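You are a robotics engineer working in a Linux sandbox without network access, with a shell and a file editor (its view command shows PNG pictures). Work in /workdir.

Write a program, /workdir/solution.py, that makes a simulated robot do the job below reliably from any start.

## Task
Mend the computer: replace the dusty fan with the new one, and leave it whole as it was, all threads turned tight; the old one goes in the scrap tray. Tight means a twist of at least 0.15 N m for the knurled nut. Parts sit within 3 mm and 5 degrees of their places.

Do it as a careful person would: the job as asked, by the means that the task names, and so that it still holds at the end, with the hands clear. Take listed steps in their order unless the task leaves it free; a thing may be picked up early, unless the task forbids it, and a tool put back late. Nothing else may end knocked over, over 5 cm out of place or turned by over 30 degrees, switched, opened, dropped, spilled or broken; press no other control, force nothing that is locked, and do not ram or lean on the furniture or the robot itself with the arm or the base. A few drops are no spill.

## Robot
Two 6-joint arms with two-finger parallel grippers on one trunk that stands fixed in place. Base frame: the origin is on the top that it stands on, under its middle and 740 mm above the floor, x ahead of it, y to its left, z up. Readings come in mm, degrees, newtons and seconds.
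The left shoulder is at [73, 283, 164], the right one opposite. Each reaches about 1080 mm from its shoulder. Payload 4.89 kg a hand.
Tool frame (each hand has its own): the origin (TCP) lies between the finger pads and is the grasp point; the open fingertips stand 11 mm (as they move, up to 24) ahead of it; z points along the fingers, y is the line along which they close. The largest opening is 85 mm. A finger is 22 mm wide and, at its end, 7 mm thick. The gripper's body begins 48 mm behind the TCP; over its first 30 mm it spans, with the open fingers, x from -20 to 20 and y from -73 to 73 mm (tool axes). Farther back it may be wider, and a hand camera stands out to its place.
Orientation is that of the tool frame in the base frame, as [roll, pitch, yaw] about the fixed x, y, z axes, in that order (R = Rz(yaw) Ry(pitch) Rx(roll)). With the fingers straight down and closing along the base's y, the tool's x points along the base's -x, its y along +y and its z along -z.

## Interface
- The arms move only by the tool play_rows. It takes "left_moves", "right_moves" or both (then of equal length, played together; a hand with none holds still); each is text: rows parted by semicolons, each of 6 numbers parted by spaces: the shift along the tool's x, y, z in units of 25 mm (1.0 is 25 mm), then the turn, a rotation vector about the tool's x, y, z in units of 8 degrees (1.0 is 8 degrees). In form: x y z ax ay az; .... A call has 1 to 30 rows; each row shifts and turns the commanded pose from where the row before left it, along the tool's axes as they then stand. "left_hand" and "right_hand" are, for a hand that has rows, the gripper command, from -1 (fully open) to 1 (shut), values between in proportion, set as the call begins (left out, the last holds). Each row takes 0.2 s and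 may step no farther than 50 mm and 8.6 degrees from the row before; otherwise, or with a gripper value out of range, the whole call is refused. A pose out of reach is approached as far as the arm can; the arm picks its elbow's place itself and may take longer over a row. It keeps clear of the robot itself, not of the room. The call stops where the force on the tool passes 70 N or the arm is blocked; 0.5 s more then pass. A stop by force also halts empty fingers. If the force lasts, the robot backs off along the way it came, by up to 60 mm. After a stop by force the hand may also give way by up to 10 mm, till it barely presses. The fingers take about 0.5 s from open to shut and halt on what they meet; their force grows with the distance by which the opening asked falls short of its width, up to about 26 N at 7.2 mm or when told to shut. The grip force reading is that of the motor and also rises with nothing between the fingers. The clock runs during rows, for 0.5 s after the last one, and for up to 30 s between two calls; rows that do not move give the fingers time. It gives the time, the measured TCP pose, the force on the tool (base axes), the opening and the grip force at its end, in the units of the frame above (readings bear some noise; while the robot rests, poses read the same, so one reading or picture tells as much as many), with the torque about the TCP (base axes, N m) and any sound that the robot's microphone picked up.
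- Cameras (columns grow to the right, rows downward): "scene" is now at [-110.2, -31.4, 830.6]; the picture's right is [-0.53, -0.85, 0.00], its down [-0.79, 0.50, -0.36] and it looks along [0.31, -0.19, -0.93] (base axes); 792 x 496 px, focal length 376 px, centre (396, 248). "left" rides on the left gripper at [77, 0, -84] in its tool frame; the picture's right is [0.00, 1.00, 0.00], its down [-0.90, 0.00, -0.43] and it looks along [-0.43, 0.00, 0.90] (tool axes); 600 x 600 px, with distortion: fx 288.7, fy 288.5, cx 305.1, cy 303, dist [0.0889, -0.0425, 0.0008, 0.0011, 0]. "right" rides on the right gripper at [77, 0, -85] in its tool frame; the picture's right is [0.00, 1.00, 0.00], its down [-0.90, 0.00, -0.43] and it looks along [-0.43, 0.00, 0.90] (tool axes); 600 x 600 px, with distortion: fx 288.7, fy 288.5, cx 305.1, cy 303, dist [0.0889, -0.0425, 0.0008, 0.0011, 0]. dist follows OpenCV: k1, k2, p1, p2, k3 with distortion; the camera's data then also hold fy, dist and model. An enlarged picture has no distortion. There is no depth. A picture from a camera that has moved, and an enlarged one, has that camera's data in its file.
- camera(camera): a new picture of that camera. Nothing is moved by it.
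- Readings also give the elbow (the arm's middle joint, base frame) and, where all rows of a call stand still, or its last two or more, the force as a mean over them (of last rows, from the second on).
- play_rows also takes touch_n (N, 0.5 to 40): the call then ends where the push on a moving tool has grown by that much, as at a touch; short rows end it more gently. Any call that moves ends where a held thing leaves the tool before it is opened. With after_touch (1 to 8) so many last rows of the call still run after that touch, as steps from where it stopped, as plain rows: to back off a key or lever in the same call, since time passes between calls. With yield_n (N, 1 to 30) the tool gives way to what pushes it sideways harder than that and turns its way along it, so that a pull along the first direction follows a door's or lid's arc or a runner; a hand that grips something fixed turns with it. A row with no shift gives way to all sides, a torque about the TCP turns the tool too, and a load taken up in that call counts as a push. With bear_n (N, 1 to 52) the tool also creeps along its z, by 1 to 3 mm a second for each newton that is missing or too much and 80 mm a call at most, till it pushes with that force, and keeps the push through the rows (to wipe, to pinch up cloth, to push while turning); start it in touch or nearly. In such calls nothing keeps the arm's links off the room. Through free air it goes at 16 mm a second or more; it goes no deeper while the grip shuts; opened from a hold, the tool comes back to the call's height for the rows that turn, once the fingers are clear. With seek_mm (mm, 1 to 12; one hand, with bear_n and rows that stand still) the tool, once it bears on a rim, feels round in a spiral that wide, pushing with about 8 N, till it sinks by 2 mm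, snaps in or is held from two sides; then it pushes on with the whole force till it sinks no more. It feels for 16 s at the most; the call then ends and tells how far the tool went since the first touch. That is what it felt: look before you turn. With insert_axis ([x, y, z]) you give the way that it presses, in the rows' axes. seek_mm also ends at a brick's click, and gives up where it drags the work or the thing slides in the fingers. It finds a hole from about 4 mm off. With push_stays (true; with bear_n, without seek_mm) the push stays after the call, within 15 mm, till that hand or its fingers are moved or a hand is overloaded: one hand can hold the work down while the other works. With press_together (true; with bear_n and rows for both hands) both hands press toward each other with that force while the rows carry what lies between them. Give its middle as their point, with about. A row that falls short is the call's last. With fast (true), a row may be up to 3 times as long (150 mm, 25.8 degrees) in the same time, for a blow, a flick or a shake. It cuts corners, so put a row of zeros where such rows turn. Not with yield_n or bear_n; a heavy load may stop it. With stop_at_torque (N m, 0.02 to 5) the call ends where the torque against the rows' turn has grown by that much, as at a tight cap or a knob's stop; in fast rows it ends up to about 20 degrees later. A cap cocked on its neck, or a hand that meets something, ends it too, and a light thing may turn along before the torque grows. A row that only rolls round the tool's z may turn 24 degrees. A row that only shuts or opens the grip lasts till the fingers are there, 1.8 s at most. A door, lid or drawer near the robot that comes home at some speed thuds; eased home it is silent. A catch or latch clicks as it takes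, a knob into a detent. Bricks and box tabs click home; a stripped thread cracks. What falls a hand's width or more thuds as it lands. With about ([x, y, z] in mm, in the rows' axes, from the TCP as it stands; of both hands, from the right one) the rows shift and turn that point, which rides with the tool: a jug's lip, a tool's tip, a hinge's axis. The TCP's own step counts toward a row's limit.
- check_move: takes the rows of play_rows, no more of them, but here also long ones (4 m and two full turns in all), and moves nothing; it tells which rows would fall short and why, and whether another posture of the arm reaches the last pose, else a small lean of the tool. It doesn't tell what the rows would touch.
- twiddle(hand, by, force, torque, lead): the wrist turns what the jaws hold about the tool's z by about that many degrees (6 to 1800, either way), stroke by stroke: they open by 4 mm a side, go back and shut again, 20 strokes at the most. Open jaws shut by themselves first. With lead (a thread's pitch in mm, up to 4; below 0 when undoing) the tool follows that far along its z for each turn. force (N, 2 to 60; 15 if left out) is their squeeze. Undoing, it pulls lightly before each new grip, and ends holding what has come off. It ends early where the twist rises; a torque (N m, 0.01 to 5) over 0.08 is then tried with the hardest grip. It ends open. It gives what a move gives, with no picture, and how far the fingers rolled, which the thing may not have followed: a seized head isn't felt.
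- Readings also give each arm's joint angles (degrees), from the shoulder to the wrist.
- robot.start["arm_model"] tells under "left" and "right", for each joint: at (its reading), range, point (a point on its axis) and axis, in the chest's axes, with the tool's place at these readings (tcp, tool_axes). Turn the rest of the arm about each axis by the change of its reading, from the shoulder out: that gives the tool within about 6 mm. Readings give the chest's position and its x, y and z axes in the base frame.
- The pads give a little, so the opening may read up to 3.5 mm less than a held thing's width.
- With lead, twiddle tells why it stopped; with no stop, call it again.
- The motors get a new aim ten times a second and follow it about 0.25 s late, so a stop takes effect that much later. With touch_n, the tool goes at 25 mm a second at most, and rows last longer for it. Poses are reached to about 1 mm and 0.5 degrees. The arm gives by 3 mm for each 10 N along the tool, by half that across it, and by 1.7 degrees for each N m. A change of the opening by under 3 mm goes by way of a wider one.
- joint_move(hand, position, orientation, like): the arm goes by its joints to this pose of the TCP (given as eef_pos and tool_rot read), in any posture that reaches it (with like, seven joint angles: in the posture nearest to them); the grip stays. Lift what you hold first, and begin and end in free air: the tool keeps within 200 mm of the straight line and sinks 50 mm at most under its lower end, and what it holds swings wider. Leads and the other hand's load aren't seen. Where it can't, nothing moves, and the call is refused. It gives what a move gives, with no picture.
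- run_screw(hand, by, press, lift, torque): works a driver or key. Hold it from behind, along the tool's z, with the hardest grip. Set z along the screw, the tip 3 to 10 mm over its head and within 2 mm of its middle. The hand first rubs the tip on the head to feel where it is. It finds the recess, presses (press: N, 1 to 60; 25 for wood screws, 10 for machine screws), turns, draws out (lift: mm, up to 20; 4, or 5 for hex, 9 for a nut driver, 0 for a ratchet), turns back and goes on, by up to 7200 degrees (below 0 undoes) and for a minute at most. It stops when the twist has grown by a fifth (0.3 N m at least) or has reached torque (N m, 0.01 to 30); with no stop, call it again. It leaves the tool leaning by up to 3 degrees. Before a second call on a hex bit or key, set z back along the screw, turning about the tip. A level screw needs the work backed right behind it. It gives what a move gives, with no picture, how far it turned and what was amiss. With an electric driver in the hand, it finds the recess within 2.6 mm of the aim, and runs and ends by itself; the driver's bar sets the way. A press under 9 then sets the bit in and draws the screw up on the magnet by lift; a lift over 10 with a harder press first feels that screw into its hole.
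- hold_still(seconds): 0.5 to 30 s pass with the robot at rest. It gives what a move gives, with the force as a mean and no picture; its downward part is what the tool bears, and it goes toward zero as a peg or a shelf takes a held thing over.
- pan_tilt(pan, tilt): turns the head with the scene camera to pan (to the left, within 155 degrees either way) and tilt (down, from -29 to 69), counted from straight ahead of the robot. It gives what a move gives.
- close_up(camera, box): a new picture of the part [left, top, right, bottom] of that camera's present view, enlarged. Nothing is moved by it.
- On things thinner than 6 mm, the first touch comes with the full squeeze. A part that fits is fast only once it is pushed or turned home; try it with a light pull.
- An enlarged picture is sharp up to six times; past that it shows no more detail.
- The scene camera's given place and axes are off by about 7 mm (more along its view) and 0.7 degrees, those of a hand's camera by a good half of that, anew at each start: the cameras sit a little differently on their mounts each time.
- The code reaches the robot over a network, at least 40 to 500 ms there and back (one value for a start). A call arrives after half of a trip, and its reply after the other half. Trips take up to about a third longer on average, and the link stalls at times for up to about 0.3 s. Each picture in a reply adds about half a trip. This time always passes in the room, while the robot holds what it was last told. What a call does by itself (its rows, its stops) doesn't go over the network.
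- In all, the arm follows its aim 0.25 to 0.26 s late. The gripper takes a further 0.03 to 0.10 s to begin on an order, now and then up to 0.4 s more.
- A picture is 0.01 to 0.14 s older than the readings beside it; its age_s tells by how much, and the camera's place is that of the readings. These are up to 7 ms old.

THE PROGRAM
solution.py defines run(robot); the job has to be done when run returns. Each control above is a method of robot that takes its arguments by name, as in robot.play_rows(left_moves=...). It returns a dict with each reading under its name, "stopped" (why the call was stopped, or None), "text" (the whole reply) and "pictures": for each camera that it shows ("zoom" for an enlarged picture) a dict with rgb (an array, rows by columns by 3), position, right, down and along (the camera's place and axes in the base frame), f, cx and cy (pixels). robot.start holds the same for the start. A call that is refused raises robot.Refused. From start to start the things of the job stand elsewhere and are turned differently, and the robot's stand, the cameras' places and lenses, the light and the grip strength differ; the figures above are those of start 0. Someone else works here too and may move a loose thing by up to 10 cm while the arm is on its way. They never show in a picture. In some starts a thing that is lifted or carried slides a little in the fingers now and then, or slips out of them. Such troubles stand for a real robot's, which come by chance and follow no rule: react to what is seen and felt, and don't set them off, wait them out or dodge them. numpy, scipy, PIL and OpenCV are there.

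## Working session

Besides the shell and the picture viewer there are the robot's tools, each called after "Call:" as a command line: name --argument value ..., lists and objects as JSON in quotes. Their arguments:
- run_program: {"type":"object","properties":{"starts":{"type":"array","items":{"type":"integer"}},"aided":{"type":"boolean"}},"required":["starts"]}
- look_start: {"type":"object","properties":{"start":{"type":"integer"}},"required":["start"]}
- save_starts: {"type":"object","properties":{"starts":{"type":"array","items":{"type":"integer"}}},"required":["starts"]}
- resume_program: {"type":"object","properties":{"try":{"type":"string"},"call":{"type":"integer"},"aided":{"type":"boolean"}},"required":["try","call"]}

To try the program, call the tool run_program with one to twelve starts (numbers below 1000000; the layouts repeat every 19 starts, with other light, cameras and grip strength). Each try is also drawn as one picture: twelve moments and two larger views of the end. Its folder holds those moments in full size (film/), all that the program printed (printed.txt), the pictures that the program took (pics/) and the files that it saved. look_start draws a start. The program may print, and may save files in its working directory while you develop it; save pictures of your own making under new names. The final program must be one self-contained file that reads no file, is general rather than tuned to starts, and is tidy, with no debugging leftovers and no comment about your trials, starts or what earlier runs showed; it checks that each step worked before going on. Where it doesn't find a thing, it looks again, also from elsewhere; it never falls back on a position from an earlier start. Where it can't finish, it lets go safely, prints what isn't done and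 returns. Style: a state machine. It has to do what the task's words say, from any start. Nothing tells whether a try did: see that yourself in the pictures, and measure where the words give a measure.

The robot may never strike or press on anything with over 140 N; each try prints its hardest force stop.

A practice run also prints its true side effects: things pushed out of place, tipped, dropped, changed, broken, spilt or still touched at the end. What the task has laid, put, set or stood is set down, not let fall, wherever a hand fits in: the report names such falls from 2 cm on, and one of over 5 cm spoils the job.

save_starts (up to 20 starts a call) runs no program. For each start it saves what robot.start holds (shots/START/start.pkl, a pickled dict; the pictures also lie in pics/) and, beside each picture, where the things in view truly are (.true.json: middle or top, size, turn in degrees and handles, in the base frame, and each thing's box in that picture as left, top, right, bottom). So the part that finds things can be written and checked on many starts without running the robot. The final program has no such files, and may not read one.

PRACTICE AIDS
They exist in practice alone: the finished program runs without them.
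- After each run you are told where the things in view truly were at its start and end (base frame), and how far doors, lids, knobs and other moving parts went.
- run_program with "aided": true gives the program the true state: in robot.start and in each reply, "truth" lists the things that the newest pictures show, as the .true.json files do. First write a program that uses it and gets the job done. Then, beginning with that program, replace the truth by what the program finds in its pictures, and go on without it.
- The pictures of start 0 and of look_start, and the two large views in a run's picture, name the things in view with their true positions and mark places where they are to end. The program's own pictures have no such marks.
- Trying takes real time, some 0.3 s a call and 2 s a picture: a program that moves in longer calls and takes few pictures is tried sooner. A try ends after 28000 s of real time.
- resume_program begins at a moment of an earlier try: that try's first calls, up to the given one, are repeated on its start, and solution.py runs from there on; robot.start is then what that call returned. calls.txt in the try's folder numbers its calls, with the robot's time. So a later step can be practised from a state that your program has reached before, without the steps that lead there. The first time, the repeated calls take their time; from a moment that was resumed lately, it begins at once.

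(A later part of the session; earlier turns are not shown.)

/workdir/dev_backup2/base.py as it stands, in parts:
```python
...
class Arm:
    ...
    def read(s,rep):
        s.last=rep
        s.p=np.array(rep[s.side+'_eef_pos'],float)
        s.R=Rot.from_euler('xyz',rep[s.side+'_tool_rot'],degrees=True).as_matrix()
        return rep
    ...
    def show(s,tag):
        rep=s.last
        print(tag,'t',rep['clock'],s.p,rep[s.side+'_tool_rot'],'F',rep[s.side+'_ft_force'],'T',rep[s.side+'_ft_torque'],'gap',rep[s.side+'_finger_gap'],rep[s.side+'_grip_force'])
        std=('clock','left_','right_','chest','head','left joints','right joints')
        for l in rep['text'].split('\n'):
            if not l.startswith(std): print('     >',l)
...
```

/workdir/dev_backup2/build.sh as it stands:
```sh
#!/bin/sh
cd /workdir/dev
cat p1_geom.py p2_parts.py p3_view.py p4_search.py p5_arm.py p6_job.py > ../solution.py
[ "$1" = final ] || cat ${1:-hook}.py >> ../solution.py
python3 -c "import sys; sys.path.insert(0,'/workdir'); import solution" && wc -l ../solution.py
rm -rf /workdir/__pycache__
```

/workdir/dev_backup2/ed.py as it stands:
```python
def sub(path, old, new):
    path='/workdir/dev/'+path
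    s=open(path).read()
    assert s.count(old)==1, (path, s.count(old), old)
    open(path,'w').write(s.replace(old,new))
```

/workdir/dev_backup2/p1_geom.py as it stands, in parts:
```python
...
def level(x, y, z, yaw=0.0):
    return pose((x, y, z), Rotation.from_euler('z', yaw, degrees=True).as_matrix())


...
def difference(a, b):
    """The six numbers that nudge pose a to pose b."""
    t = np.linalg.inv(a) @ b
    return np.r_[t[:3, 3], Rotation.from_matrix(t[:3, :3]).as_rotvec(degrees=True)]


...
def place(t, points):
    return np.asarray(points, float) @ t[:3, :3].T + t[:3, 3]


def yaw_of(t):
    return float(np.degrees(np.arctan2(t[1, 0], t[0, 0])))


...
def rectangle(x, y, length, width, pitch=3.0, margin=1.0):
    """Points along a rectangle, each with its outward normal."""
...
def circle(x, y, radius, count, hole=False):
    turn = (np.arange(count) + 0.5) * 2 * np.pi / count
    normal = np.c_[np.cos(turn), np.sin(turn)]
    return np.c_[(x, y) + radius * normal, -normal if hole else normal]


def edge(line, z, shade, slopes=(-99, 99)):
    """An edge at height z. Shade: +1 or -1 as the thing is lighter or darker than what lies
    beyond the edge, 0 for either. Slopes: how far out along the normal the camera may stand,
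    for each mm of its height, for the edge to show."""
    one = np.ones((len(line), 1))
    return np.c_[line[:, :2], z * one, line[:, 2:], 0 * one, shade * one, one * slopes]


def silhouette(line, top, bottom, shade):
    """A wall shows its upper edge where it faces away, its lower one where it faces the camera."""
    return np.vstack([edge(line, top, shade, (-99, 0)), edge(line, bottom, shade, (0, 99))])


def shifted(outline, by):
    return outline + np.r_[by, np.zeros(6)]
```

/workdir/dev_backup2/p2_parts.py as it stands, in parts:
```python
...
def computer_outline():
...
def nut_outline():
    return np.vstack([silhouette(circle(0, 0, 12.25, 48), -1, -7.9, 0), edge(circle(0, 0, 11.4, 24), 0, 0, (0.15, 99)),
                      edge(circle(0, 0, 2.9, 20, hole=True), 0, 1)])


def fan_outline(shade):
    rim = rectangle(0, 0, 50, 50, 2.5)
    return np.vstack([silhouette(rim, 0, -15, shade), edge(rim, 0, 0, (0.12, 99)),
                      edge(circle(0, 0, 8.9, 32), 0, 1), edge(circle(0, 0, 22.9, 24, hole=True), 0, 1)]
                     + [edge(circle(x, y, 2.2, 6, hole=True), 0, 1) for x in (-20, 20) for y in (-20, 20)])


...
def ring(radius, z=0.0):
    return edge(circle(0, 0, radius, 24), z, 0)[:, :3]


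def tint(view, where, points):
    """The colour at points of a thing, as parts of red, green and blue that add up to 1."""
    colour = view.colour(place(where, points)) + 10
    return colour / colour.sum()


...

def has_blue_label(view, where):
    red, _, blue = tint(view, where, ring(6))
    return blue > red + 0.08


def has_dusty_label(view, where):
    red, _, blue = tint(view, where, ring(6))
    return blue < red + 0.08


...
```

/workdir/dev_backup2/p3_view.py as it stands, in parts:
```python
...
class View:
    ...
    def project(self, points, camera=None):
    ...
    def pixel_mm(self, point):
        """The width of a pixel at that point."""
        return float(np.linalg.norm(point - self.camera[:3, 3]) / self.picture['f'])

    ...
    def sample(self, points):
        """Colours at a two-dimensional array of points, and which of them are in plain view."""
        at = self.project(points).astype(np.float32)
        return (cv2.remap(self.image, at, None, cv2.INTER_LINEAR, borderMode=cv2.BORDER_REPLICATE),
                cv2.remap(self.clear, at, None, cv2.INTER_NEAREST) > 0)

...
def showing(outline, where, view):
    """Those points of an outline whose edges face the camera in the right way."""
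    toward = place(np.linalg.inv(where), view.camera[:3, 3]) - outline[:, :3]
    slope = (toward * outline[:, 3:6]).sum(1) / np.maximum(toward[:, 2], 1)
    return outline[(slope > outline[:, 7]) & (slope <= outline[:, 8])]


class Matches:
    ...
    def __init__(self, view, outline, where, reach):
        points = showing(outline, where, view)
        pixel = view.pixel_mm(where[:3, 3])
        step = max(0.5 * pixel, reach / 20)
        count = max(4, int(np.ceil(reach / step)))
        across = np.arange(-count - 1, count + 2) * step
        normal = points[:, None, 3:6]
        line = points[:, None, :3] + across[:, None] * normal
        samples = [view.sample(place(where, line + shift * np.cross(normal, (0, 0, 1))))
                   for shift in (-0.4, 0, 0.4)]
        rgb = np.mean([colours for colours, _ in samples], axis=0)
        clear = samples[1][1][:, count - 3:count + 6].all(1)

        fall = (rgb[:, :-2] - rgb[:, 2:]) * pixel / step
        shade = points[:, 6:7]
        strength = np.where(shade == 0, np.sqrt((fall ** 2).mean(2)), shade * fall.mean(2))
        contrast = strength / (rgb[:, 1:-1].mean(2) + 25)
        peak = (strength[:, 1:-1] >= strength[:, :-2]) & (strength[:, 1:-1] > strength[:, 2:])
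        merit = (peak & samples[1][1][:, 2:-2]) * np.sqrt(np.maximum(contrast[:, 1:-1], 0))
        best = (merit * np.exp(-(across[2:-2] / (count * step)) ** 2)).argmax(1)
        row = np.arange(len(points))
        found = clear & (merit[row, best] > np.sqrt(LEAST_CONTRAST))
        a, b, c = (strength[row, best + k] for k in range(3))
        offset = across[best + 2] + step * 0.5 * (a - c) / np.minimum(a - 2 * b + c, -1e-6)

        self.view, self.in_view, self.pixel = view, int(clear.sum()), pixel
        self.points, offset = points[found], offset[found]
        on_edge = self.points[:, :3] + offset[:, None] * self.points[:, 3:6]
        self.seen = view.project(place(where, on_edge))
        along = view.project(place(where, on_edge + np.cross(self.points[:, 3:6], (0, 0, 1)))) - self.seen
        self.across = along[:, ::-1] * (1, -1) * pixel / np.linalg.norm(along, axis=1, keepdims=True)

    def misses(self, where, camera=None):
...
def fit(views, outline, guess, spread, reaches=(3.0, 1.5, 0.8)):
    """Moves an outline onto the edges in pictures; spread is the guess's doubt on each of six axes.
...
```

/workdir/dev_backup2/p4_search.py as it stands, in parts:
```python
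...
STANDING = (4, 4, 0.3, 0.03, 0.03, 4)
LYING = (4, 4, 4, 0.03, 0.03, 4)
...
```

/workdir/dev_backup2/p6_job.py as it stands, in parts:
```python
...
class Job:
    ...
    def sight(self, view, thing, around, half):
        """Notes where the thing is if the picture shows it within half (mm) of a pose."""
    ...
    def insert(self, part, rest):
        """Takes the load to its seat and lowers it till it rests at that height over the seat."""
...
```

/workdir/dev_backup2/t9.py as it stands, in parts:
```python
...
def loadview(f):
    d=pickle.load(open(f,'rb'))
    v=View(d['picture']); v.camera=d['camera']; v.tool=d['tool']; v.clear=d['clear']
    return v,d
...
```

```bash
cd /workdir/dev; cat > e4.py <<'E'
from ed import sub
sub('p1_geom.py', """    \"\"\"An edge at height z. Shade: +1 or -1 as the thing is lighter or darker than what lies
    beyond the edge, 0 for either. Slopes: how far out along the normal the camera may stand,
    for each mm of its height, for the edge to show.\"\"\"
    one = np.ones((len(line), 1))
    return np.c_[line[:, :2], z * one, line[:, 2:], 0 * one, shade * one, one * slopes]
""", """    \"\"\"An edge at height z, as rows of: point, normal, shade, two slopes, and +1 for a view from above.
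    Shade: +1 or -1 as the thing is lighter or darker than what lies beyond the edge, 0 for either.
    Slopes: how far out along the normal the camera may stand, for each mm of its height, for the edge to show.\"\"\"
    one = np.ones((len(line), 1))
    return np.c_[line[:, :2], z * one, line[:, 2:], 0 * one, shade * one, one * slopes, one]
""")
sub('p1_geom.py', """    return outline + np.r_[by, np.zeros(6)]
""", """    return outline + np.r_[by, np.zeros(7)]


def underside(outline, height):
    \"\"\"The outline that a thing of that height shows when turned over, in the frame of the upright thing.\"\"\"
    return shifted(outline * (1, -1, -1, 1, -1, 1, 1, 1, 1, -1), (0, 0, -height))
""")
sub('p2_parts.py', """    return np.vstack([silhouette(circle(0, 0, 12.25, 48), -1, -7.9, 0), edge(circle(0, 0, 11.4, 24), 0, 0, (0.15, 99)),
                      edge(circle(0, 0, 2.9, 20, hole=True), 0, 1)])
""", """    rim, boss, hole = circle(0, 0, 12.25, 48), circle(0, 0, 7.4, 24), circle(0, 0, 2.9, 20, hole=True)
    top = [silhouette(rim, -1, -7.9, 0), edge(circle(0, 0, 11.4, 24), 0, 0, (0.15, 99)), edge(hole, 0, 1),
           edge(boss, -14, 0, (1.1, 99))]
    bottom = [silhouette(rim, -6.1, -13, 0), edge(boss, 0, 0), edge(hole, 0, 0)]
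    return np.vstack(top + [underside(np.vstack(bottom), 14)])
""")
sub('p2_parts.py', """    return np.vstack([silhouette(rim, 0, -15, shade), edge(rim, 0, 0, (0.12, 99)),
                      edge(circle(0, 0, 8.9, 32), 0, 1), edge(circle(0, 0, 22.9, 24, hole=True), 0, 1)]
                     + [edge(circle(x, y, 2.2, 6, hole=True), 0, 1) for x in (-20, 20) for y in (-20, 20)])
""", """    frame = [silhouette(rim, 0, -15, shade), edge(rim, 0, 0, (0.12, 99)), edge(circle(0, 0, 22.9, 24, hole=True), 0, 1)]
    frame += [edge(circle(x, y, 2.2, 6, hole=True), 0, 1) for x in (-20, 20) for y in (-20, 20)]
    struts = np.r_[rectangle(0, 0, 46, 3.2, 2.5), rectangle(0, 0, 3.2, 46, 2.5)]
    struts = struts[np.abs(np.hypot(*struts[:, :2].T) - 16) < 5.5]
    return np.vstack(frame + [edge(circle(0, 0, 8.9, 32), 0, 1), underside(np.vstack(frame + [edge(struts, 0, 1)]), 15)])
""")
sub('p2_parts.py', """def has_blue_label(view, where):
    red, _, blue = tint(view, where, ring(6))
    return blue > red + 0.08


def has_dusty_label(view, where):
    red, _, blue = tint(view, where, ring(6))
    return blue < red + 0.08
""", """def label_blueness(view, where):
    \"\"\"Over 0 for the new fan's label, under 0 for the dusty one's, and 0 for a label that faces away.\"\"\"
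    red, _, blue = tint(view, where, ring(6))
    return blue - red - 0.08 if place(np.linalg.inv(where), view.camera[:3, 3])[2] > 0 else 0


def looks_like_new_fan(view, where):
    return label_blueness(view, where) >= 0


def looks_like_dusty_fan(view, where):
    return label_blueness(view, where) <= 0
""")
sub('p6_job.py', "has_dusty_label", "looks_like_dusty_fan")
sub('p6_job.py', "has_blue_label", "looks_like_new_fan")
sub('p3_view.py', """    slope = (toward * outline[:, 3:6]).sum(1) / np.maximum(toward[:, 2], 1)
    return outline[(slope > outline[:, 7]) & (slope <= outline[:, 8])]
""", """    height = toward[:, 2] * outline[:, 9]
    slope = (toward * outline[:, 3:6]).sum(1) / np.maximum(height, 1)
    return outline[(height > 0) & (slope > outline[:, 7]) & (slope <= outline[:, 8])]


def seen_edges(outline, where, view):
    \"\"\"The points that show, with their places, their edges' directions, and their normals square to the line of sight.\"\"\"
    points = showing(outline, where, view)
    at, along = place(where, points[:, :3]), np.cross(points[:, 3:6], (0, 0, 1)) @ where[:3, :3].T * points[:, 9:]
    normal = np.cross(unit(view.camera[:3, 3] - at), along)
    broadside = np.linalg.norm(normal, axis=1) > 0.35
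    return points[broadside], at[broadside], along[broadside], unit(normal[broadside])
""")
sub('p1_geom.py', """def yaw_of(t):""", """def unit(vectors):
    return vectors / np.linalg.norm(vectors, axis=-1, keepdims=True)


def yaw_of(t):""")
sub('p3_view.py', """        points = showing(outline, where, view)
        pixel = view.pixel_mm(where[:3, 3])
""", """        points, at, along, normal = seen_edges(outline, where, view)
        pixel = view.pixel_mm(where[:3, 3])
""")
sub('p3_view.py', """        normal = points[:, None, 3:6]
        line = points[:, None, :3] + across[:, None] * normal
        samples = [view.sample(place(where, line + shift * np.cross(normal, (0, 0, 1))))
                   for shift in (-0.4, 0, 0.4)]
""", """        line = at[:, None] + across[:, None] * normal[:, None]
        samples = [view.sample(line + shift * along[:, None]) for shift in (-0.4, 0, 0.4)]
""")
sub('p3_view.py', """        self.points, offset = points[found], offset[found]
        on_edge = self.points[:, :3] + offset[:, None] * self.points[:, 3:6]
        self.seen = view.project(place(where, on_edge))
        along = view.project(place(where, on_edge + np.cross(self.points[:, 3:6], (0, 0, 1)))) - self.seen
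        self.across = along[:, ::-1] * (1, -1) * pixel / np.linalg.norm(along, axis=1, keepdims=True)
""", """        on_edge = (at + offset[:, None] * normal)[found]
        self.points, self.seen = points[found], view.project(on_edge)
        self.across = pixel * unit(view.project(on_edge + along[found]) - self.seen)[:, ::-1] * (1, -1)
""")
E
python3 e4.py; ./build.sh; cat > t22.py <<'E'
# compare old and new matching on saved views
import sys; sys.path.insert(0,'/workdir/dev')
from t9 import *
old={}
for f in ('p1_geom','p2_parts','p3_view','p4_search'): exec(open('/workdir/dev_backup2/%s.py'%f).read(),old)
np.set_printoptions(suppress=True,precision=2,linewidth=200)
for f in sorted(glob.glob('runs/026_start101/view_*nut.pkl'))[:3]+['runs/025_start100/view_443_nut.pkl','runs/025_start112/view_375_nut.pkl']:
    v,d=loadview(f); g=d['where']@level(1,-1,1)
    a=old['fit']([v],old['nut_outline'](),g,LYING); b=fit([v],nut_outline(),g,LYING)
    print(f,a[1:],b[1:],difference(a[0],b[0]))
for f in sorted(glob.glob('runs/026_start1*/fallen_*0_*.pkl'))[::3]:
    v,d=loadview(f); t=d['truth']['class computer']; g=level(*t['centre'][:2],53.4,t['yaw'])@level(-2.4,-17.9,0)
    a=old['fit']([v],old['computer_outline'](),g,STANDING); b=fit([v],computer_outline(),g,STANDING)
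    print(f,a[1:],b[1:],difference(a[0],b[0]))
E
cd ..; python3 dev/t22.py
```

```text
1476 ../solution.py
runs/026_start101/view_029_nut.pkl (np.float64(1.0), 77) (np.float64(1.0), 77) [-0.02 -0.04 -0.07 -0.   -0.   -0.  ]
runs/026_start101/view_050_nut.pkl (np.float64(1.0), 78) (np.float64(0.9871794871794872), 78) [-0.01 -0.04 -0.05  0.    0.    0.01]
runs/026_start101/view_075_nut.pkl (np.float64(1.0), 78) (np.float64(1.0), 78) [ 0.01  0.03  0.06 -0.    0.    0.  ]
runs/025_start100/view_443_nut.pkl (np.float64(1.0), 59) (np.float64(1.0), 60) [ 0.   -0.04  0.06  0.    0.   -0.  ]
runs/025_start112/view_375_nut.pkl (np.float64(1.0), 60) (np.float64(1.0), 60) [ 0.05 -0.05 -0.1  -0.    0.   -0.  ]
runs/026_start100/fallen_1020_nut.pkl (np.float64(0.9352750809061489), 309) (np.float64(0.9285714285714286), 308) [ 0.  0.  0.  0.  0. -0.]
runs/026_start100/fallen_2360_nut.pkl (np.float64(0.9781659388646288), 229) (np.float64(0.9694323144104804), 229) [ 0.01  0.01 -0.03  0.   -0.    0.  ]
runs/026_start100/fallen_3570_dusty_fan.pkl (np.float64(0.9606299212598425), 254) (np.float64(0.9566929133858267), 254) [ 0.01  0.   -0.01  0.   -0.   -0.  ]
runs/026_start100/fallen_4680_new_fan.pkl (np.float64(0.9383561643835616), 146) (np.float64(0.9315068493150684), 146) [ 0.01 -0.    0.01 -0.   -0.    0.  ]
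runs/026_start101/fallen_0850_nut.pkl (np.float64(0.9098837209302325), 344) (np.float64(0.9244186046511628), 344) [-0.   -0.    0.01 -0.   -0.   -0.  ]
runs/026_start101/fallen_1540_nut.pkl (np.float64(0.9137931034482759), 348) (np.float64(0.9195402298850575), 348) [ 0.01 -0.    0.01 -0.    0.    0.  ]
runs/026_start102/fallen_0970_nut.pkl (np.float64(0.8865030674846626), 326) (np.float64(0.8861538461538462), 325) [-0.  0.  0. -0.  0. -0.]
runs/026_start102/fallen_1840_nut.pkl (np.float64(0.9943502824858758), 177) (np.float64(0.9943502824858758), 177) [-0.  0. -0. -0.  0. -0.]
runs/026_start102/fallen_2770_nut.pkl (np.float64(1.0), 176) (np.float64(1.0), 176) [ 0.  0. -0.  0. -0.  0.]
runs/026_start103/fallen_1430_duct.pkl (np.float64(0.6050420168067226), 357) (np.float64(0.6134453781512605), 357) [-0.    0.02  0.03 -0.    0.   -0.01]
runs/026_start103/fallen_1950_duct.pkl (np.float64(0.6335877862595419), 393) (np.float64(0.6377551020408163), 392) [ 0.   -0.    0.02 -0.    0.    0.  ]
runs/026_start112/fallen_1880_new_fan.pkl (np.float64(0.961038961038961), 308) (np.float64(0.9607843137254902), 306) [ 0.    0.01 -0.01 -0.    0.   -0.  ]
runs/026_start112/fallen_3330_nut.pkl (np.float64(1.0), 10) (np.float64(1.0), 10) [-0.06 -0.06  0.   -0.    0.   -0.05]
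runs/026_start117/fallen_2030_new_fan.pkl (np.float64(0.9496402877697842), 139) (np.float64(0.9492753623188406), 138) [ 0.01  0.01 -0.01  0.   -0.   -0.01]
runs/026_start117/fallen_3580_nut.pkl (np.float64(0.987987987987988), 333) (np.float64(0.987987987987988), 333) [-0. -0. -0.  0. -0. -0.]
runs/026_start117/fallen_4700_nut.pkl (np.float64(0.9696969696969697), 297) (np.float64(0.9695945945945946), 296) [ 0. -0.  0. -0.  0. -0.]
runs/026_start117/fallen_5660_nut.pkl (np.float64(0.987460815047022), 319) (np.float64(0.9905956112852664), 319) [ 0. -0.  0.  0.  0.  0.]
```

```bash
cd /workdir/dev; wc -l p*.py hook.py; cat build.sh; cat p1_geom.py p2_parts.py
```

```text
  121 p1_geom.py
  138 p2_parts.py
  139 p3_view.py
  129 p4_search.py
  143 p5_arm.py
  705 p6_job.py
   29 park.py
  101 hook.py
 1505 total
#!/bin/sh
cd /workdir/dev
cat p1_geom.py p2_parts.py p3_view.py p4_search.py p5_arm.py p6_job.py > ../solution.py
[ "$1" = final ] || cat ${1:-hook}.py >> ../solution.py
python3 -c "import sys; sys.path.insert(0,'/workdir'); import solution" && wc -l ../solution.py
rm -rf /workdir/__pycache__
"""Replaces the computer's dusty fan with the new one.

The right arm is swung out of the way and the left one does the job: nut off, duct off, old fan
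into the tray, new fan on its pins, duct on, nut on and tight. Things are found by fitting their
outlines to pictures, and every step is checked by sight or touch before the next begins.
"""
from dataclasses import dataclass
from enum import Enum
from typing import Callable

import cv2
import numpy as np
from scipy.optimize import least_squares
from scipy.spatial.transform import Rotation


# ---------------------------------------------------------------- poses (4 x 4, mm and degrees)

def pose(position=(0, 0, 0), rotation=np.eye(3)):
    t = np.eye(4)
    t[:3, :3], t[:3, 3] = rotation, position
    return t


def level(x, y, z, yaw=0.0):
    return pose((x, y, z), Rotation.from_euler('z', yaw, degrees=True).as_matrix())


def nudge(step):
    """The pose for a shift and a rotation vector, six numbers."""
    return pose(step[:3], Rotation.from_rotvec(step[3:6], degrees=True).as_matrix())


def difference(a, b):
    """The six numbers that nudge pose a to pose b."""
    t = np.linalg.inv(a) @ b
    return np.r_[t[:3, 3], Rotation.from_matrix(t[:3, :3]).as_rotvec(degrees=True)]


def raised(t, by):
    return pose((0, 0, by)) @ t


def place(t, points):
    return np.asarray(points, float) @ t[:3, :3].T + t[:3, 3]


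def unit(vectors):
    return vectors / np.linalg.norm(vectors, axis=-1, keepdims=True)


def yaw_of(t):
    return float(np.degrees(np.arctan2(t[1, 0], t[0, 0])))


def tilt_of(t):
    return float(np.degrees(np.arccos(np.clip(t[2, 2], -1, 1))))


def levelled(t):
    return level(*t[:3, 3], yaw_of(t))


def apart(a, b):
    """The level distance between two poses."""
    return float(np.hypot(*(a[:2, 3] - b[:2, 3])))


def wrap(angle, period=360.0):
    return (angle + period / 2) % period - period / 2


def corners(x, y, z):
    return np.array([(a, b, c) for a in x for b in y for c in z], float)


def outside(points, x, y, length, width):
    """The level distance of points from a rectangle; below 0 inside."""
    beyond = np.abs(points[..., :2] - (x, y)) - (length / 2, width / 2)
    return np.linalg.norm(np.maximum(beyond, 0), axis=-1) + np.minimum(beyond.max(-1), 0)


# ---------------------------------------------------------------- outlines of things

def rectangle(x, y, length, width, pitch=3.0, margin=1.0):
    """Points along a rectangle, each with its outward normal."""
    rows = []
    for side in (-1, 1):
        for s in np.linspace(-1, 1, max(2, round(length / pitch))) * (length / 2 - margin):
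            rows.append((x + s, y + side * width / 2, 0, side))
        for s in np.linspace(-1, 1, max(2, round(width / pitch))) * (width / 2 - margin):
            rows.append((x + side * length / 2, y + s, side, 0))
    return np.array(rows)


def circle(x, y, radius, count, hole=False):
    turn = (np.arange(count) + 0.5) * 2 * np.pi / count
    normal = np.c_[np.cos(turn), np.sin(turn)]
    return np.c_[(x, y) + radius * normal, -normal if hole else normal]


def edge(line, z, shade, slopes=(-99, 99)):
    """An edge at height z, as rows of: point, normal, shade, two slopes, and +1 for a view from above.
    Shade: +1 or -1 as the thing is lighter or darker than what lies beyond the edge, 0 for either.
    Slopes: how far out along the normal the camera may stand, for each mm of its height, for the edge to show."""
    one = np.ones((len(line), 1))
    return np.c_[line[:, :2], z * one, line[:, 2:], 0 * one, shade * one, one * slopes, one]


def silhouette(line, top, bottom, shade):
    """A wall shows its upper edge where it faces away, its lower one where it faces the camera."""
    return np.vstack([edge(line, top, shade, (-99, 0)), edge(line, bottom, shade, (0, 99))])


def shifted(outline, by):
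    return outline + np.r_[by, np.zeros(7)]


def underside(outline, height):
    """The outline that a thing of that height shows when turned over, in the frame of the upright thing."""
    return shifted(outline * (1, -1, -1, 1, -1, 1, 1, 1, 1, -1), (0, 0, -height))


# ---------------------------------------------------------------- the things of the job
# Each thing's frame has its origin in the middle of its top face. The computer's frame is that
# of the seated duct, with x pointing from the fan to the stud.

FAN_X, STUD_X = -27.55, 32.4


def computer_outline():
    rim_inside = rectangle(2.4, 17.9, 174.5, 144.5, 6, 2) * (1, 1, -1, -1)
    return np.vstack(
        [edge(rectangle(2.4, 17.9, 179.6, 149.6, 6, 2), -19.6, 0, (-99, 0)), edge(rim_inside, -19.6, 1),
         edge(rectangle(-32.5, 61, 67.6, 27.7, 5, 1.5), -27.15, 0, (-99, 0)),
         edge(circle(-67.2, -36.8, 9.55, 14), -28.9, 1)]
        + [edge(rectangle(44.4 + 22 * k, 78.9, 15.55, 19.8, 4, 1.5), -20.3, 1) for k in (-1, 0, 1)]
        + [edge(circle(77.2, -26.05 + 11 * k, 3.8, 8), -23.6, 1) for k in (-1, 0, 1)]
        + [edge(rectangle(-56.5 + 16 * k, 61, 11.1, 14.1, 4, 1.5), -26.2, -1, (-99, 0.1)) for k in range(4)])


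def duct_outline():
    rim = rectangle(0, 0, 112.6, 56.6, 3, 1.5)
    return np.vstack([edge(rim, 0, 1, (-99, 0)), edge(rim, 0, 0, (0.15, 99)),
                      edge(rim[rim[:, 2] < 0.5], -13.6, 1, (0.1, 99)),
                      silhouette(circle(FAN_X, 0, 21.9, 48, hole=True), 0, -2.3, 1),
                      silhouette(circle(STUD_X, 0, 3.2, 12, hole=True), 0, -2.3, 0)])


def nut_outline():
    rim, boss, hole = circle(0, 0, 12.25, 48), circle(0, 0, 7.4, 24), circle(0, 0, 2.9, 20, hole=True)
    top = [silhouette(rim, -1, -7.9, 0), edge(circle(0, 0, 11.4, 24), 0, 0, (0.15, 99)), edge(hole, 0, 1),
           edge(boss, -14, 0, (1.1, 99))]
    bottom = [silhouette(rim, -6.1, -13, 0), edge(boss, 0, 0), edge(hole, 0, 0)]
    return np.vstack(top + [underside(np.vstack(bottom), 14)])


def fan_outline(shade):
    rim = rectangle(0, 0, 50, 50, 2.5)
    frame = [silhouette(rim, 0, -15, shade), edge(rim, 0, 0, (0.12, 99)), edge(circle(0, 0, 22.9, 24, hole=True), 0, 1)]
    frame += [edge(circle(x, y, 2.2, 6, hole=True), 0, 1) for x in (-20, 20) for y in (-20, 20)]
    struts = np.r_[rectangle(0, 0, 46, 3.2, 2.5), rectangle(0, 0, 3.2, 46, 2.5)]
    struts = struts[np.abs(np.hypot(*struts[:, :2].T) - 16) < 5.5]
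    return np.vstack(frame + [edge(circle(0, 0, 8.9, 32), 0, 1), underside(np.vstack(frame + [edge(struts, 0, 1)]), 15)])


def tray_outline():
    return np.vstack([edge(rectangle(0, 0, 119.3, 98.3, 4, 12), -0.6, -1, (-99, 0)),
                      edge(rectangle(0, 0, 114, 96.2, 6, 12) * (1, 1, -1, -1), -0.5, 1, (-99, 0)),
                      edge(rectangle(0, 0, 118, 96, 12, 12), -25, -1, (0.1, 99))])


def walls(x, y, length, width, top):
    return (*((x + side * (length - 3) / 2, y, 3, width, top) for side in (-1, 1)),
            *((x, y + side * (width - 3) / 2, length, 3, top) for side in (-1, 1)))


COMPUTER_BLOCKS = (*walls(2.4, 17.9, 180, 150, -19.6), (2.4, 17.9, 180, 150, -32), (-32.5, 61, 68, 28, -26),
                   (44.4, 78.9, 60, 20, -20.3), (77.2, -26, 8, 30, -23.6), (FAN_X, 0, 54, 54, -18),
                   (FAN_X, 0, 44, 44, -8), (STUD_X, 0, 46, 52, -5), (STUD_X, 0, 6, 6, 11))


def ring(radius, z=0.0):
    return edge(circle(0, 0, radius, 24), z, 0)[:, :3]


def tint(view, where, points):
    """The colour at points of a thing, as parts of red, green and blue that add up to 1."""
    colour = view.colour(place(where, points)) + 10
    return colour / colour.sum()


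def looks_like_duct(view, where):
    return np.ptp(tint(view, where, corners((2, 10, 50), (-22, -12, 12, 22), (0,)))) < 0.12


def looks_like_nut(view, where):
    rgb, clear = view.sample(place(where, np.r_[ring(5.5), ring(9)])[None])
    dark, light = np.percentile(rgb[clear].mean(1), (15, 85)) if clear.any() else (0, 255)
    return light < 2.2 * dark + 40 and np.ptp(tint(view, where, ring(8))) < 0.2


def label_blueness(view, where):
    """Over 0 for the new fan's label, under 0 for the dusty one's, and 0 for a label that faces away."""
    red, _, blue = tint(view, where, ring(6))
    return blue - red - 0.08 if place(np.linalg.inv(where), view.camera[:3, 3])[2] > 0 else 0


def looks_like_new_fan(view, where):
    return label_blueness(view, where) >= 0


def looks_like_dusty_fan(view, where):
    return label_blueness(view, where) <= 0


def looks_like_tray(view, where):
    red, green, blue = tint(view, where, edge(rectangle(0, 0, 112, 92, 6, 12), -2, 0)[:, :3])
    return red > max(green, blue) + 0.05


def looks_like_computer(view, where):
    red, green, _ = tint(view, where, corners(range(-60, 70, 8), (-44, -38, 36, 42), (-32,)))
    return green > red - 0.04


@dataclass(eq=False)
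class Thing:
    name: str
    outline: np.ndarray
    looks_right: Callable
    size: tuple                 # length, width and height
    period: float               # the turn after which its outline repeats; 0 for a round thing
    middle: tuple = (0, 0, 0)   # of the top of its box, in its frame
    stands: float = 0           # the height of its frame over the table, if it is never lifted
    grip_height: float = 0      # of the TCP over its top
    open_gap: float = 0         # of the fingers as they come down round it
    seat: np.ndarray = None     # its pose in the computer's frame
    entry: float = 0            # how far over its seat it can first touch
    blocks: tuple = ()          # its solid parts: x, y, length, width and top; its box if none are given
    least_share: float = 0.62   # of its outline that has to lie on edges for it to count as seen
    seated: bool = False
    fallen: bool = False        # whether it may lean or lie on something
    where: np.ndarray = None    # its pose when last seen

    def box(self, where, margin=0.0):
        length, width, height = self.size
        return place(where, self.middle + corners(np.array((-1, 1)) * (length / 2 + margin),
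                                                  np.array((-1, 1)) * (width / 2 + margin), (-height, 0)))

    def distance(self, points):
        """The level distance of points from its box; below 0 inside."""
        return outside(place(np.linalg.inv(self.where), points), *self.middle[:2], *self.size[:2])

    def clearance(self, where, points, margin, slope):
        """How far points stay over slopes that fall away from a margin round its solid parts."""
        local = place(np.linalg.inv(where), points)
        return min((local[:, 2] - top + slope * np.maximum(outside(local, *block) - margin, 0)).min()
                   for *block, top in self.blocks or [(0, 0, *self.size[:2], 0)])
```

```bash
cd /workdir/dev; cat p3_view.py p4_search.py
```

```text
# ---------------------------------------------------------------- pictures

def camera_pose(picture):
    axes = np.column_stack([picture['right'], picture['down'], picture['along']])
    return pose(picture['position'], Rotation.from_matrix(axes).as_matrix())


class View:
    """A picture with the pose of its camera and, for a hand's camera, that of the hand."""

    def __init__(self, picture, tool=None, mount=None):
        self.picture, self.tool = picture, tool
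        self.camera = camera_pose(picture) if tool is None else tool @ mount
        self.image = cv2.GaussianBlur(picture['rgb'].astype(np.float32), (0, 0), 0.8)
        self.clear = np.ones(self.image.shape[:2], np.uint8)

    def project(self, points, camera=None):
        camera = self.camera if camera is None else camera
        local = (np.asarray(points, float) - camera[:3, 3]) @ camera[:3, :3]
        depth = np.maximum(local[..., 2], 1.0)
        x, y = np.clip(local[..., 0] / depth, -1.4, 1.4), np.clip(local[..., 1] / depth, -1.4, 1.4)
        pic = self.picture
        if pic.get('dist') is not None:
            k1, k2, p1, p2, k3 = pic['dist']
            r2 = np.minimum(x * x + y * y, 2.2)
            gain = 1 + r2 * (k1 + r2 * (k2 + r2 * k3))
            x, y = (x * gain + 2 * p1 * x * y + p2 * (r2 + 2 * x * x),
                    y * gain + 2 * p2 * x * y + p1 * (r2 + 2 * y * y))
        return np.stack([pic['cx'] - 0.5 + pic['f'] * x, pic['cy'] - 0.5 + pic.get('fy', pic['f']) * y], -1)

    def pixel_mm(self, point):
        """The width of a pixel at that point."""
        return float(np.linalg.norm(point - self.camera[:3, 3]) / self.picture['f'])

    def hide(self, points):
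        """Leaves out the part of the picture that the body with these corners covers."""
        hull = cv2.convexHull(self.project(points).round().astype(np.int32))
        cv2.fillConvexPoly(self.clear, hull, 0)

    def sample(self, points):
        """Colours at a two-dimensional array of points, and which of them are in plain view."""
        at = self.project(points).astype(np.float32)
        return (cv2.remap(self.image, at, None, cv2.INTER_LINEAR, borderMode=cv2.BORDER_REPLICATE),
                cv2.remap(self.clear, at, None, cv2.INTER_NEAREST) > 0)

    def colour(self, points):
        """The median colour of those points that are in view."""
        rgb, clear = self.sample(points[None])
        return np.median(rgb[clear], axis=0) if clear.any() else np.full(3, np.nan)

    def plan(self, frame, half, step):
        """The frame's xy plane as seen from straight above: columns along x, rows along y."""
        count = np.round(np.broadcast_to(half, 2) / step).astype(int)
        x, y = np.meshgrid(*(np.arange(-n, n + 1) * step for n in count))
        return self.sample(place(frame, np.stack([x, y, 0 * x], -1)))


def showing(outline, where, view):
    """Those points of an outline whose edges face the camera in the right way."""
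    toward = place(np.linalg.inv(where), view.camera[:3, 3]) - outline[:, :3]
    height = toward[:, 2] * outline[:, 9]
    slope = (toward * outline[:, 3:6]).sum(1) / np.maximum(height, 1)
    return outline[(height > 0) & (slope > outline[:, 7]) & (slope <= outline[:, 8])]


def seen_edges(outline, where, view):
    """The points that show, with their places, their edges' directions, and their normals square to the line of sight."""
    points = showing(outline, where, view)
    at, along = place(where, points[:, :3]), np.cross(points[:, 3:6], (0, 0, 1)) @ where[:3, :3].T * points[:, 9:]
    normal = np.cross(unit(view.camera[:3, 3] - at), along)
    broadside = np.linalg.norm(normal, axis=1) > 0.35
    return points[broadside], at[broadside], along[broadside], unit(normal[broadside])


class Matches:
    """The edges that a picture shows within reach (mm) of an outline's points."""

    def __init__(self, view, outline, where, reach):
        points, at, along, normal = seen_edges(outline, where, view)
        pixel = view.pixel_mm(where[:3, 3])
        step = max(0.5 * pixel, reach / 20)
        count = max(4, int(np.ceil(reach / step)))
        across = np.arange(-count - 1, count + 2) * step
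        line = at[:, None] + across[:, None] * normal[:, None]
        samples = [view.sample(line + shift * along[:, None]) for shift in (-0.4, 0, 0.4)]
        rgb = np.mean([colours for colours, _ in samples], axis=0)
        clear = samples[1][1][:, count - 3:count + 6].all(1)

        fall = (rgb[:, :-2] - rgb[:, 2:]) * pixel / step
        shade = points[:, 6:7]
        strength = np.where(shade == 0, np.sqrt((fall ** 2).mean(2)), shade * fall.mean(2))
        contrast = strength / (rgb[:, 1:-1].mean(2) + 25)
        peak = (strength[:, 1:-1] >= strength[:, :-2]) & (strength[:, 1:-1] > strength[:, 2:])
        merit = (peak & samples[1][1][:, 2:-2]) * np.sqrt(np.maximum(contrast[:, 1:-1], 0))
        best = (merit * np.exp(-(across[2:-2] / (count * step)) ** 2)).argmax(1)
        row = np.arange(len(points))
        found = clear & (merit[row, best] > np.sqrt(LEAST_CONTRAST))
        a, b, c = (strength[row, best + k] for k in range(3))
        offset = across[best + 2] + step * 0.5 * (a - c) / np.minimum(a - 2 * b + c, -1e-6)

        self.view, self.in_view, self.pixel = view, int(clear.sum()), pixel
        on_edge = (at + offset[:, None] * normal)[found]
        self.points, self.seen = points[found], view.project(on_edge)
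        self.across = pixel * unit(view.project(on_edge + along[found]) - self.seen)[:, ::-1] * (1, -1)

    def misses(self, where, camera=None):
        """How far (mm) each point lies off its edge with the thing at that pose."""
        at = self.view.project(place(where, self.points[:, :3]), camera)
        return ((at - self.seen) * self.across).sum(1)


LEAST_CONTRAST = 0.035


def softened(misses, scale):
    """Residuals whose squares grow only slowly past the scale, so that stray edges count little."""
    return np.sign(misses) * np.sqrt(np.log1p((misses / scale) ** 2))


def fit(views, outline, guess, spread, reaches=(3.0, 1.5, 0.8)):
    """Moves an outline onto the edges in pictures; spread is the guess's doubt on each of six axes.
    Gives the pose, the share of the points in view that lie on an edge, and their number."""
    step, spread = np.zeros(6), np.asarray(spread, float)

    def misses(step):
        where = guess @ nudge(step)
        return np.concatenate([m.misses(where) for m in matches])

    for reach in reaches:
        matches = [Matches(view, outline, guess @ nudge(step), reach) for view in views]
        in_view, pixel = sum(m.in_view for m in matches), max(m.pixel for m in matches)
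        if sum(len(m.points) for m in matches) < 8:
            return guess, 0.0, in_view
        scale = max(reach / 4, 0.5 * pixel)
        step = least_squares(lambda s: np.r_[softened(misses(s), scale), s / spread], step,
                             method='lm', max_nfev=80).x
    return guess @ nudge(step), (np.abs(misses(step)) < max(0.45, 0.7 * pixel)).sum() / in_view, in_view


def edge_fields(view, frame, half, step):
    """Over a plane: the direction in which it gets lighter, and the doubled direction of its edges."""
    fine = int(np.clip(np.ceil(step / view.pixel_mm(frame[:3, 3]) / 1.5), 1, 4))
    rgb, clear = view.plan(frame, half, step / fine)
    rgb = np.log(cv2.blur(rgb, (fine | 1, fine | 1))[::fine, ::fine] + 20)
    clear = cv2.erode(clear[::fine, ::fine].astype(np.uint8), np.ones((3, 3), np.uint8))
    gx, gy = cv2.Sobel(rgb, cv2.CV_32F, 1, 0, scale=1 / 8), cv2.Sobel(rgb, cv2.CV_32F, 0, 1, scale=1 / 8)
    lx, ly = gx.mean(2), gy.mean(2)
    light = clear / (np.hypot(lx, ly) + 0.05)
    either = clear / ((gx ** 2 + gy ** 2).mean(2) + 0.05 ** 2)
    fields = lx * light, ly * light, (gx ** 2 - gy ** 2).mean(2) * either, 2 * (gx * gy).mean(2) * either
    return [cv2.GaussianBlur(field, (0, 0), 0.5) for field in fields]


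def sweep(view, outline, around, half, turn, step, count=4):
    """Where an outline matches the picture best, as scores with poses: in the xy plane of a pose,
    within half (mm) of it and turn (degrees) to either side."""
    radius = np.hypot(outline[:, 0], outline[:, 1]).max()
    cells, margin = int(np.ceil(half / step)), int(np.ceil(radius / step)) + 1
    size, fields = 2 * cells + 1, {}
    best, best_yaw = np.full((size, size), -1, np.float32), np.zeros((size, size))
    stride = max(1, round(len(outline) / 220))
    steps = int(np.ceil(np.radians(turn) * radius / (1.6 * step)))
    for yaw in np.linspace(-turn, turn, 2 * steps + 1):
        spin = level(0, 0, 0, yaw)
        points = showing(outline[::stride], around @ spin, view)
        score = np.zeros((size, size), np.float32)
        for at, (nx, ny, _), shade in zip(place(spin, points[:, :3]), place(spin, points[:, 3:6]), points[:, 6]):
            height = 3 * round(at[2] / 3)
            if height not in fields:
                fields[height] = edge_fields(view, around @ pose((0, 0, height)), (cells + margin) * step, step)
            u, v = margin + round(at[0] / step), margin + round(at[1] / step)
            lx, ly, c, s = (field[v:v + size, u:u + size] for field in fields[height])
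            a, b, wa, wb = (lx, ly, -shade * nx, -shade * ny) if shade else (c, s, nx * nx - ny * ny, 2 * nx * ny)
            score += cv2.addWeighted(a, float(wa), b, float(wb), 0)
        score /= len(points)
        best_yaw[score > best] = yaw
        best = np.maximum(best, score)
    found = []
    for _ in range(count):
        v, u = np.unravel_index(best.argmax(), best.shape)
        if best[v, u] < 0.1:
            break
        found.append((best[v, u], around @ level((u - cells) * step, (v - cells) * step, 0, best_yaw[v, u])))
        cv2.circle(best, (int(u), int(v)), int(np.ceil(8 / step)), -1, -1)
    return found


# How far a guess may be off: along and about a thing's x, y and z.
STANDING = (4, 4, 0.3, 0.03, 0.03, 4)
LYING = (4, 4, 4, 0.03, 0.03, 4)
HELD = (3, 0.3, 2, 0.2, 3, 0.7)
FREE = (6, 6, 6, 3, 3, 4)
FALLEN = (8, 8, 10, 8, 8, 8)


def track(views, thing, guess, spread, reaches=(3.0, 1.5, 0.8), stricter=0.0):
    """The pose of a thing that lies close to a guess, or None if it isn't there."""
    where, share, in_view = fit(views, thing.outline, guess, spread, reaches)
    enough = in_view > 0.25 * sum(len(showing(thing.outline, where, view)) for view in views)
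    matches = enough and share > thing.least_share + stricter
    return where if matches and any(thing.looks_right(view, where) for view in views) else None


def detect(view, thing, around, half, spread, turn=180.0):
    """The pose of a thing that lies within half (mm) of a pose, or None if it isn't there."""
    step = float(np.clip(thing.size[0] / 50, 1.2, 2.5) * np.clip(half / 200, 1, 1.3))
    step = max(step, 0.8 * view.pixel_mm(around[:3, 3]))
    for _, guess in sweep(view, thing.outline, around, half, min(turn, thing.period / 2), step):
        where = track([view], thing, guess, spread, (2 * step + 1, 3.0, 1.5, 0.8))
        if where is not None:
            return where
    return None


def detect_fallen(views, thing, around, half, heights):
    """From pictures taken from several sides: the pose of a thing within half (mm) of a pose,
    that may lean and lie at any of these heights."""
    leans = [(0, 0)] + [angle * line[2:] for angle, count in ((13, 6), (27, 12)) for line in circle(0, 0, 1, count)]
    planes = [nudge((*around[:2, 3], z, *lean, 0)) for z in heights for lean in leans]
    step = float(np.clip(thing.size[0] / 36, 1.2, 3))
    for view in views:
        found = [hit for plane in planes for hit in sweep(view, thing.outline, plane, half, thing.period / 2, step, 2)]
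        guesses = []
        for _, guess in sorted(found, key=lambda hit: tilt_of(hit[1]) / 400 - hit[0]):
            if len(guesses) < 16 and sum(apart(guess, other) < 8 for other in guesses) < 3:
                guesses.append(guess)
        fits = [fit(views, thing.outline, guess, FALLEN, (8.0, 5.0, 3.0, 1.5, 0.8)) for guess in guesses]
        for guess, _, _ in sorted(fits, key=lambda result: -result[1] * np.sqrt(result[2]))[:4]:
            where = track(views, thing, guess, FALLEN, stricter=0.06)
            if where is not None:
                return where
    return None


LABEL_STROKES = ([(-4.3, 0.9), (-3.4, 1.4), (-3.4, -1.4)], [(-4.3, -1.4), (-2.6, -1.4)],
                 [(-2.0, 0.8), (-1.6, 1.35), (-0.8, 1.35), (-0.4, 0.7), (-2.0, -1.4), (-0.3, -1.4)],
                 [(1.9, 1.5), (3.1, -1.5), (4.3, 1.5)])


def read_label(view, where):
    """A fan's pose, turned by the quarter turns that make its '12 V' read along its x."""
    drawn = np.zeros((101, 101), np.uint8)
    cv2.polylines(drawn, [np.round(np.array(line) * 10 + 50).astype(np.int32) for line in LABEL_STROKES],
                  False, 255, 5)
    drawn = cv2.GaussianBlur(drawn.astype(np.float32), (0, 0), 2.5)

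    def likeness(candidate):
        seen = view.plan(candidate, 5.6, 0.1)[0].min(2)
        return cv2.matchTemplate(seen, drawn, cv2.TM_CCOEFF_NORMED).max()

    return max((where @ level(0, 0, 0, turn) for turn in (0, 90, 180, 270)), key=likeness)


def solve_mount(sightings, mount, where):
    """From edges of one thing in several pictures: the camera's pose on the hand, and the thing's pose."""
    doubt = np.array((4, 4, 4, 0.5, 0.5, 0.5, 30, 30, 8, 0.2, 0.2, 10))

    def residuals(x, scale):
        thing, camera = where @ nudge(x[6:]), mount @ nudge(x[:6])
        misses = np.concatenate([m.misses(thing, m.view.tool @ camera) for m in sightings])
        return np.r_[softened(misses, scale) * max(scale, 1), x / doubt]

    x = np.zeros(12)
    for scale in (4, 0.3):
        x = least_squares(residuals, x, args=(scale,), method='lm').x
    return mount @ nudge(x[:6]), where @ nudge(x[6:])
```

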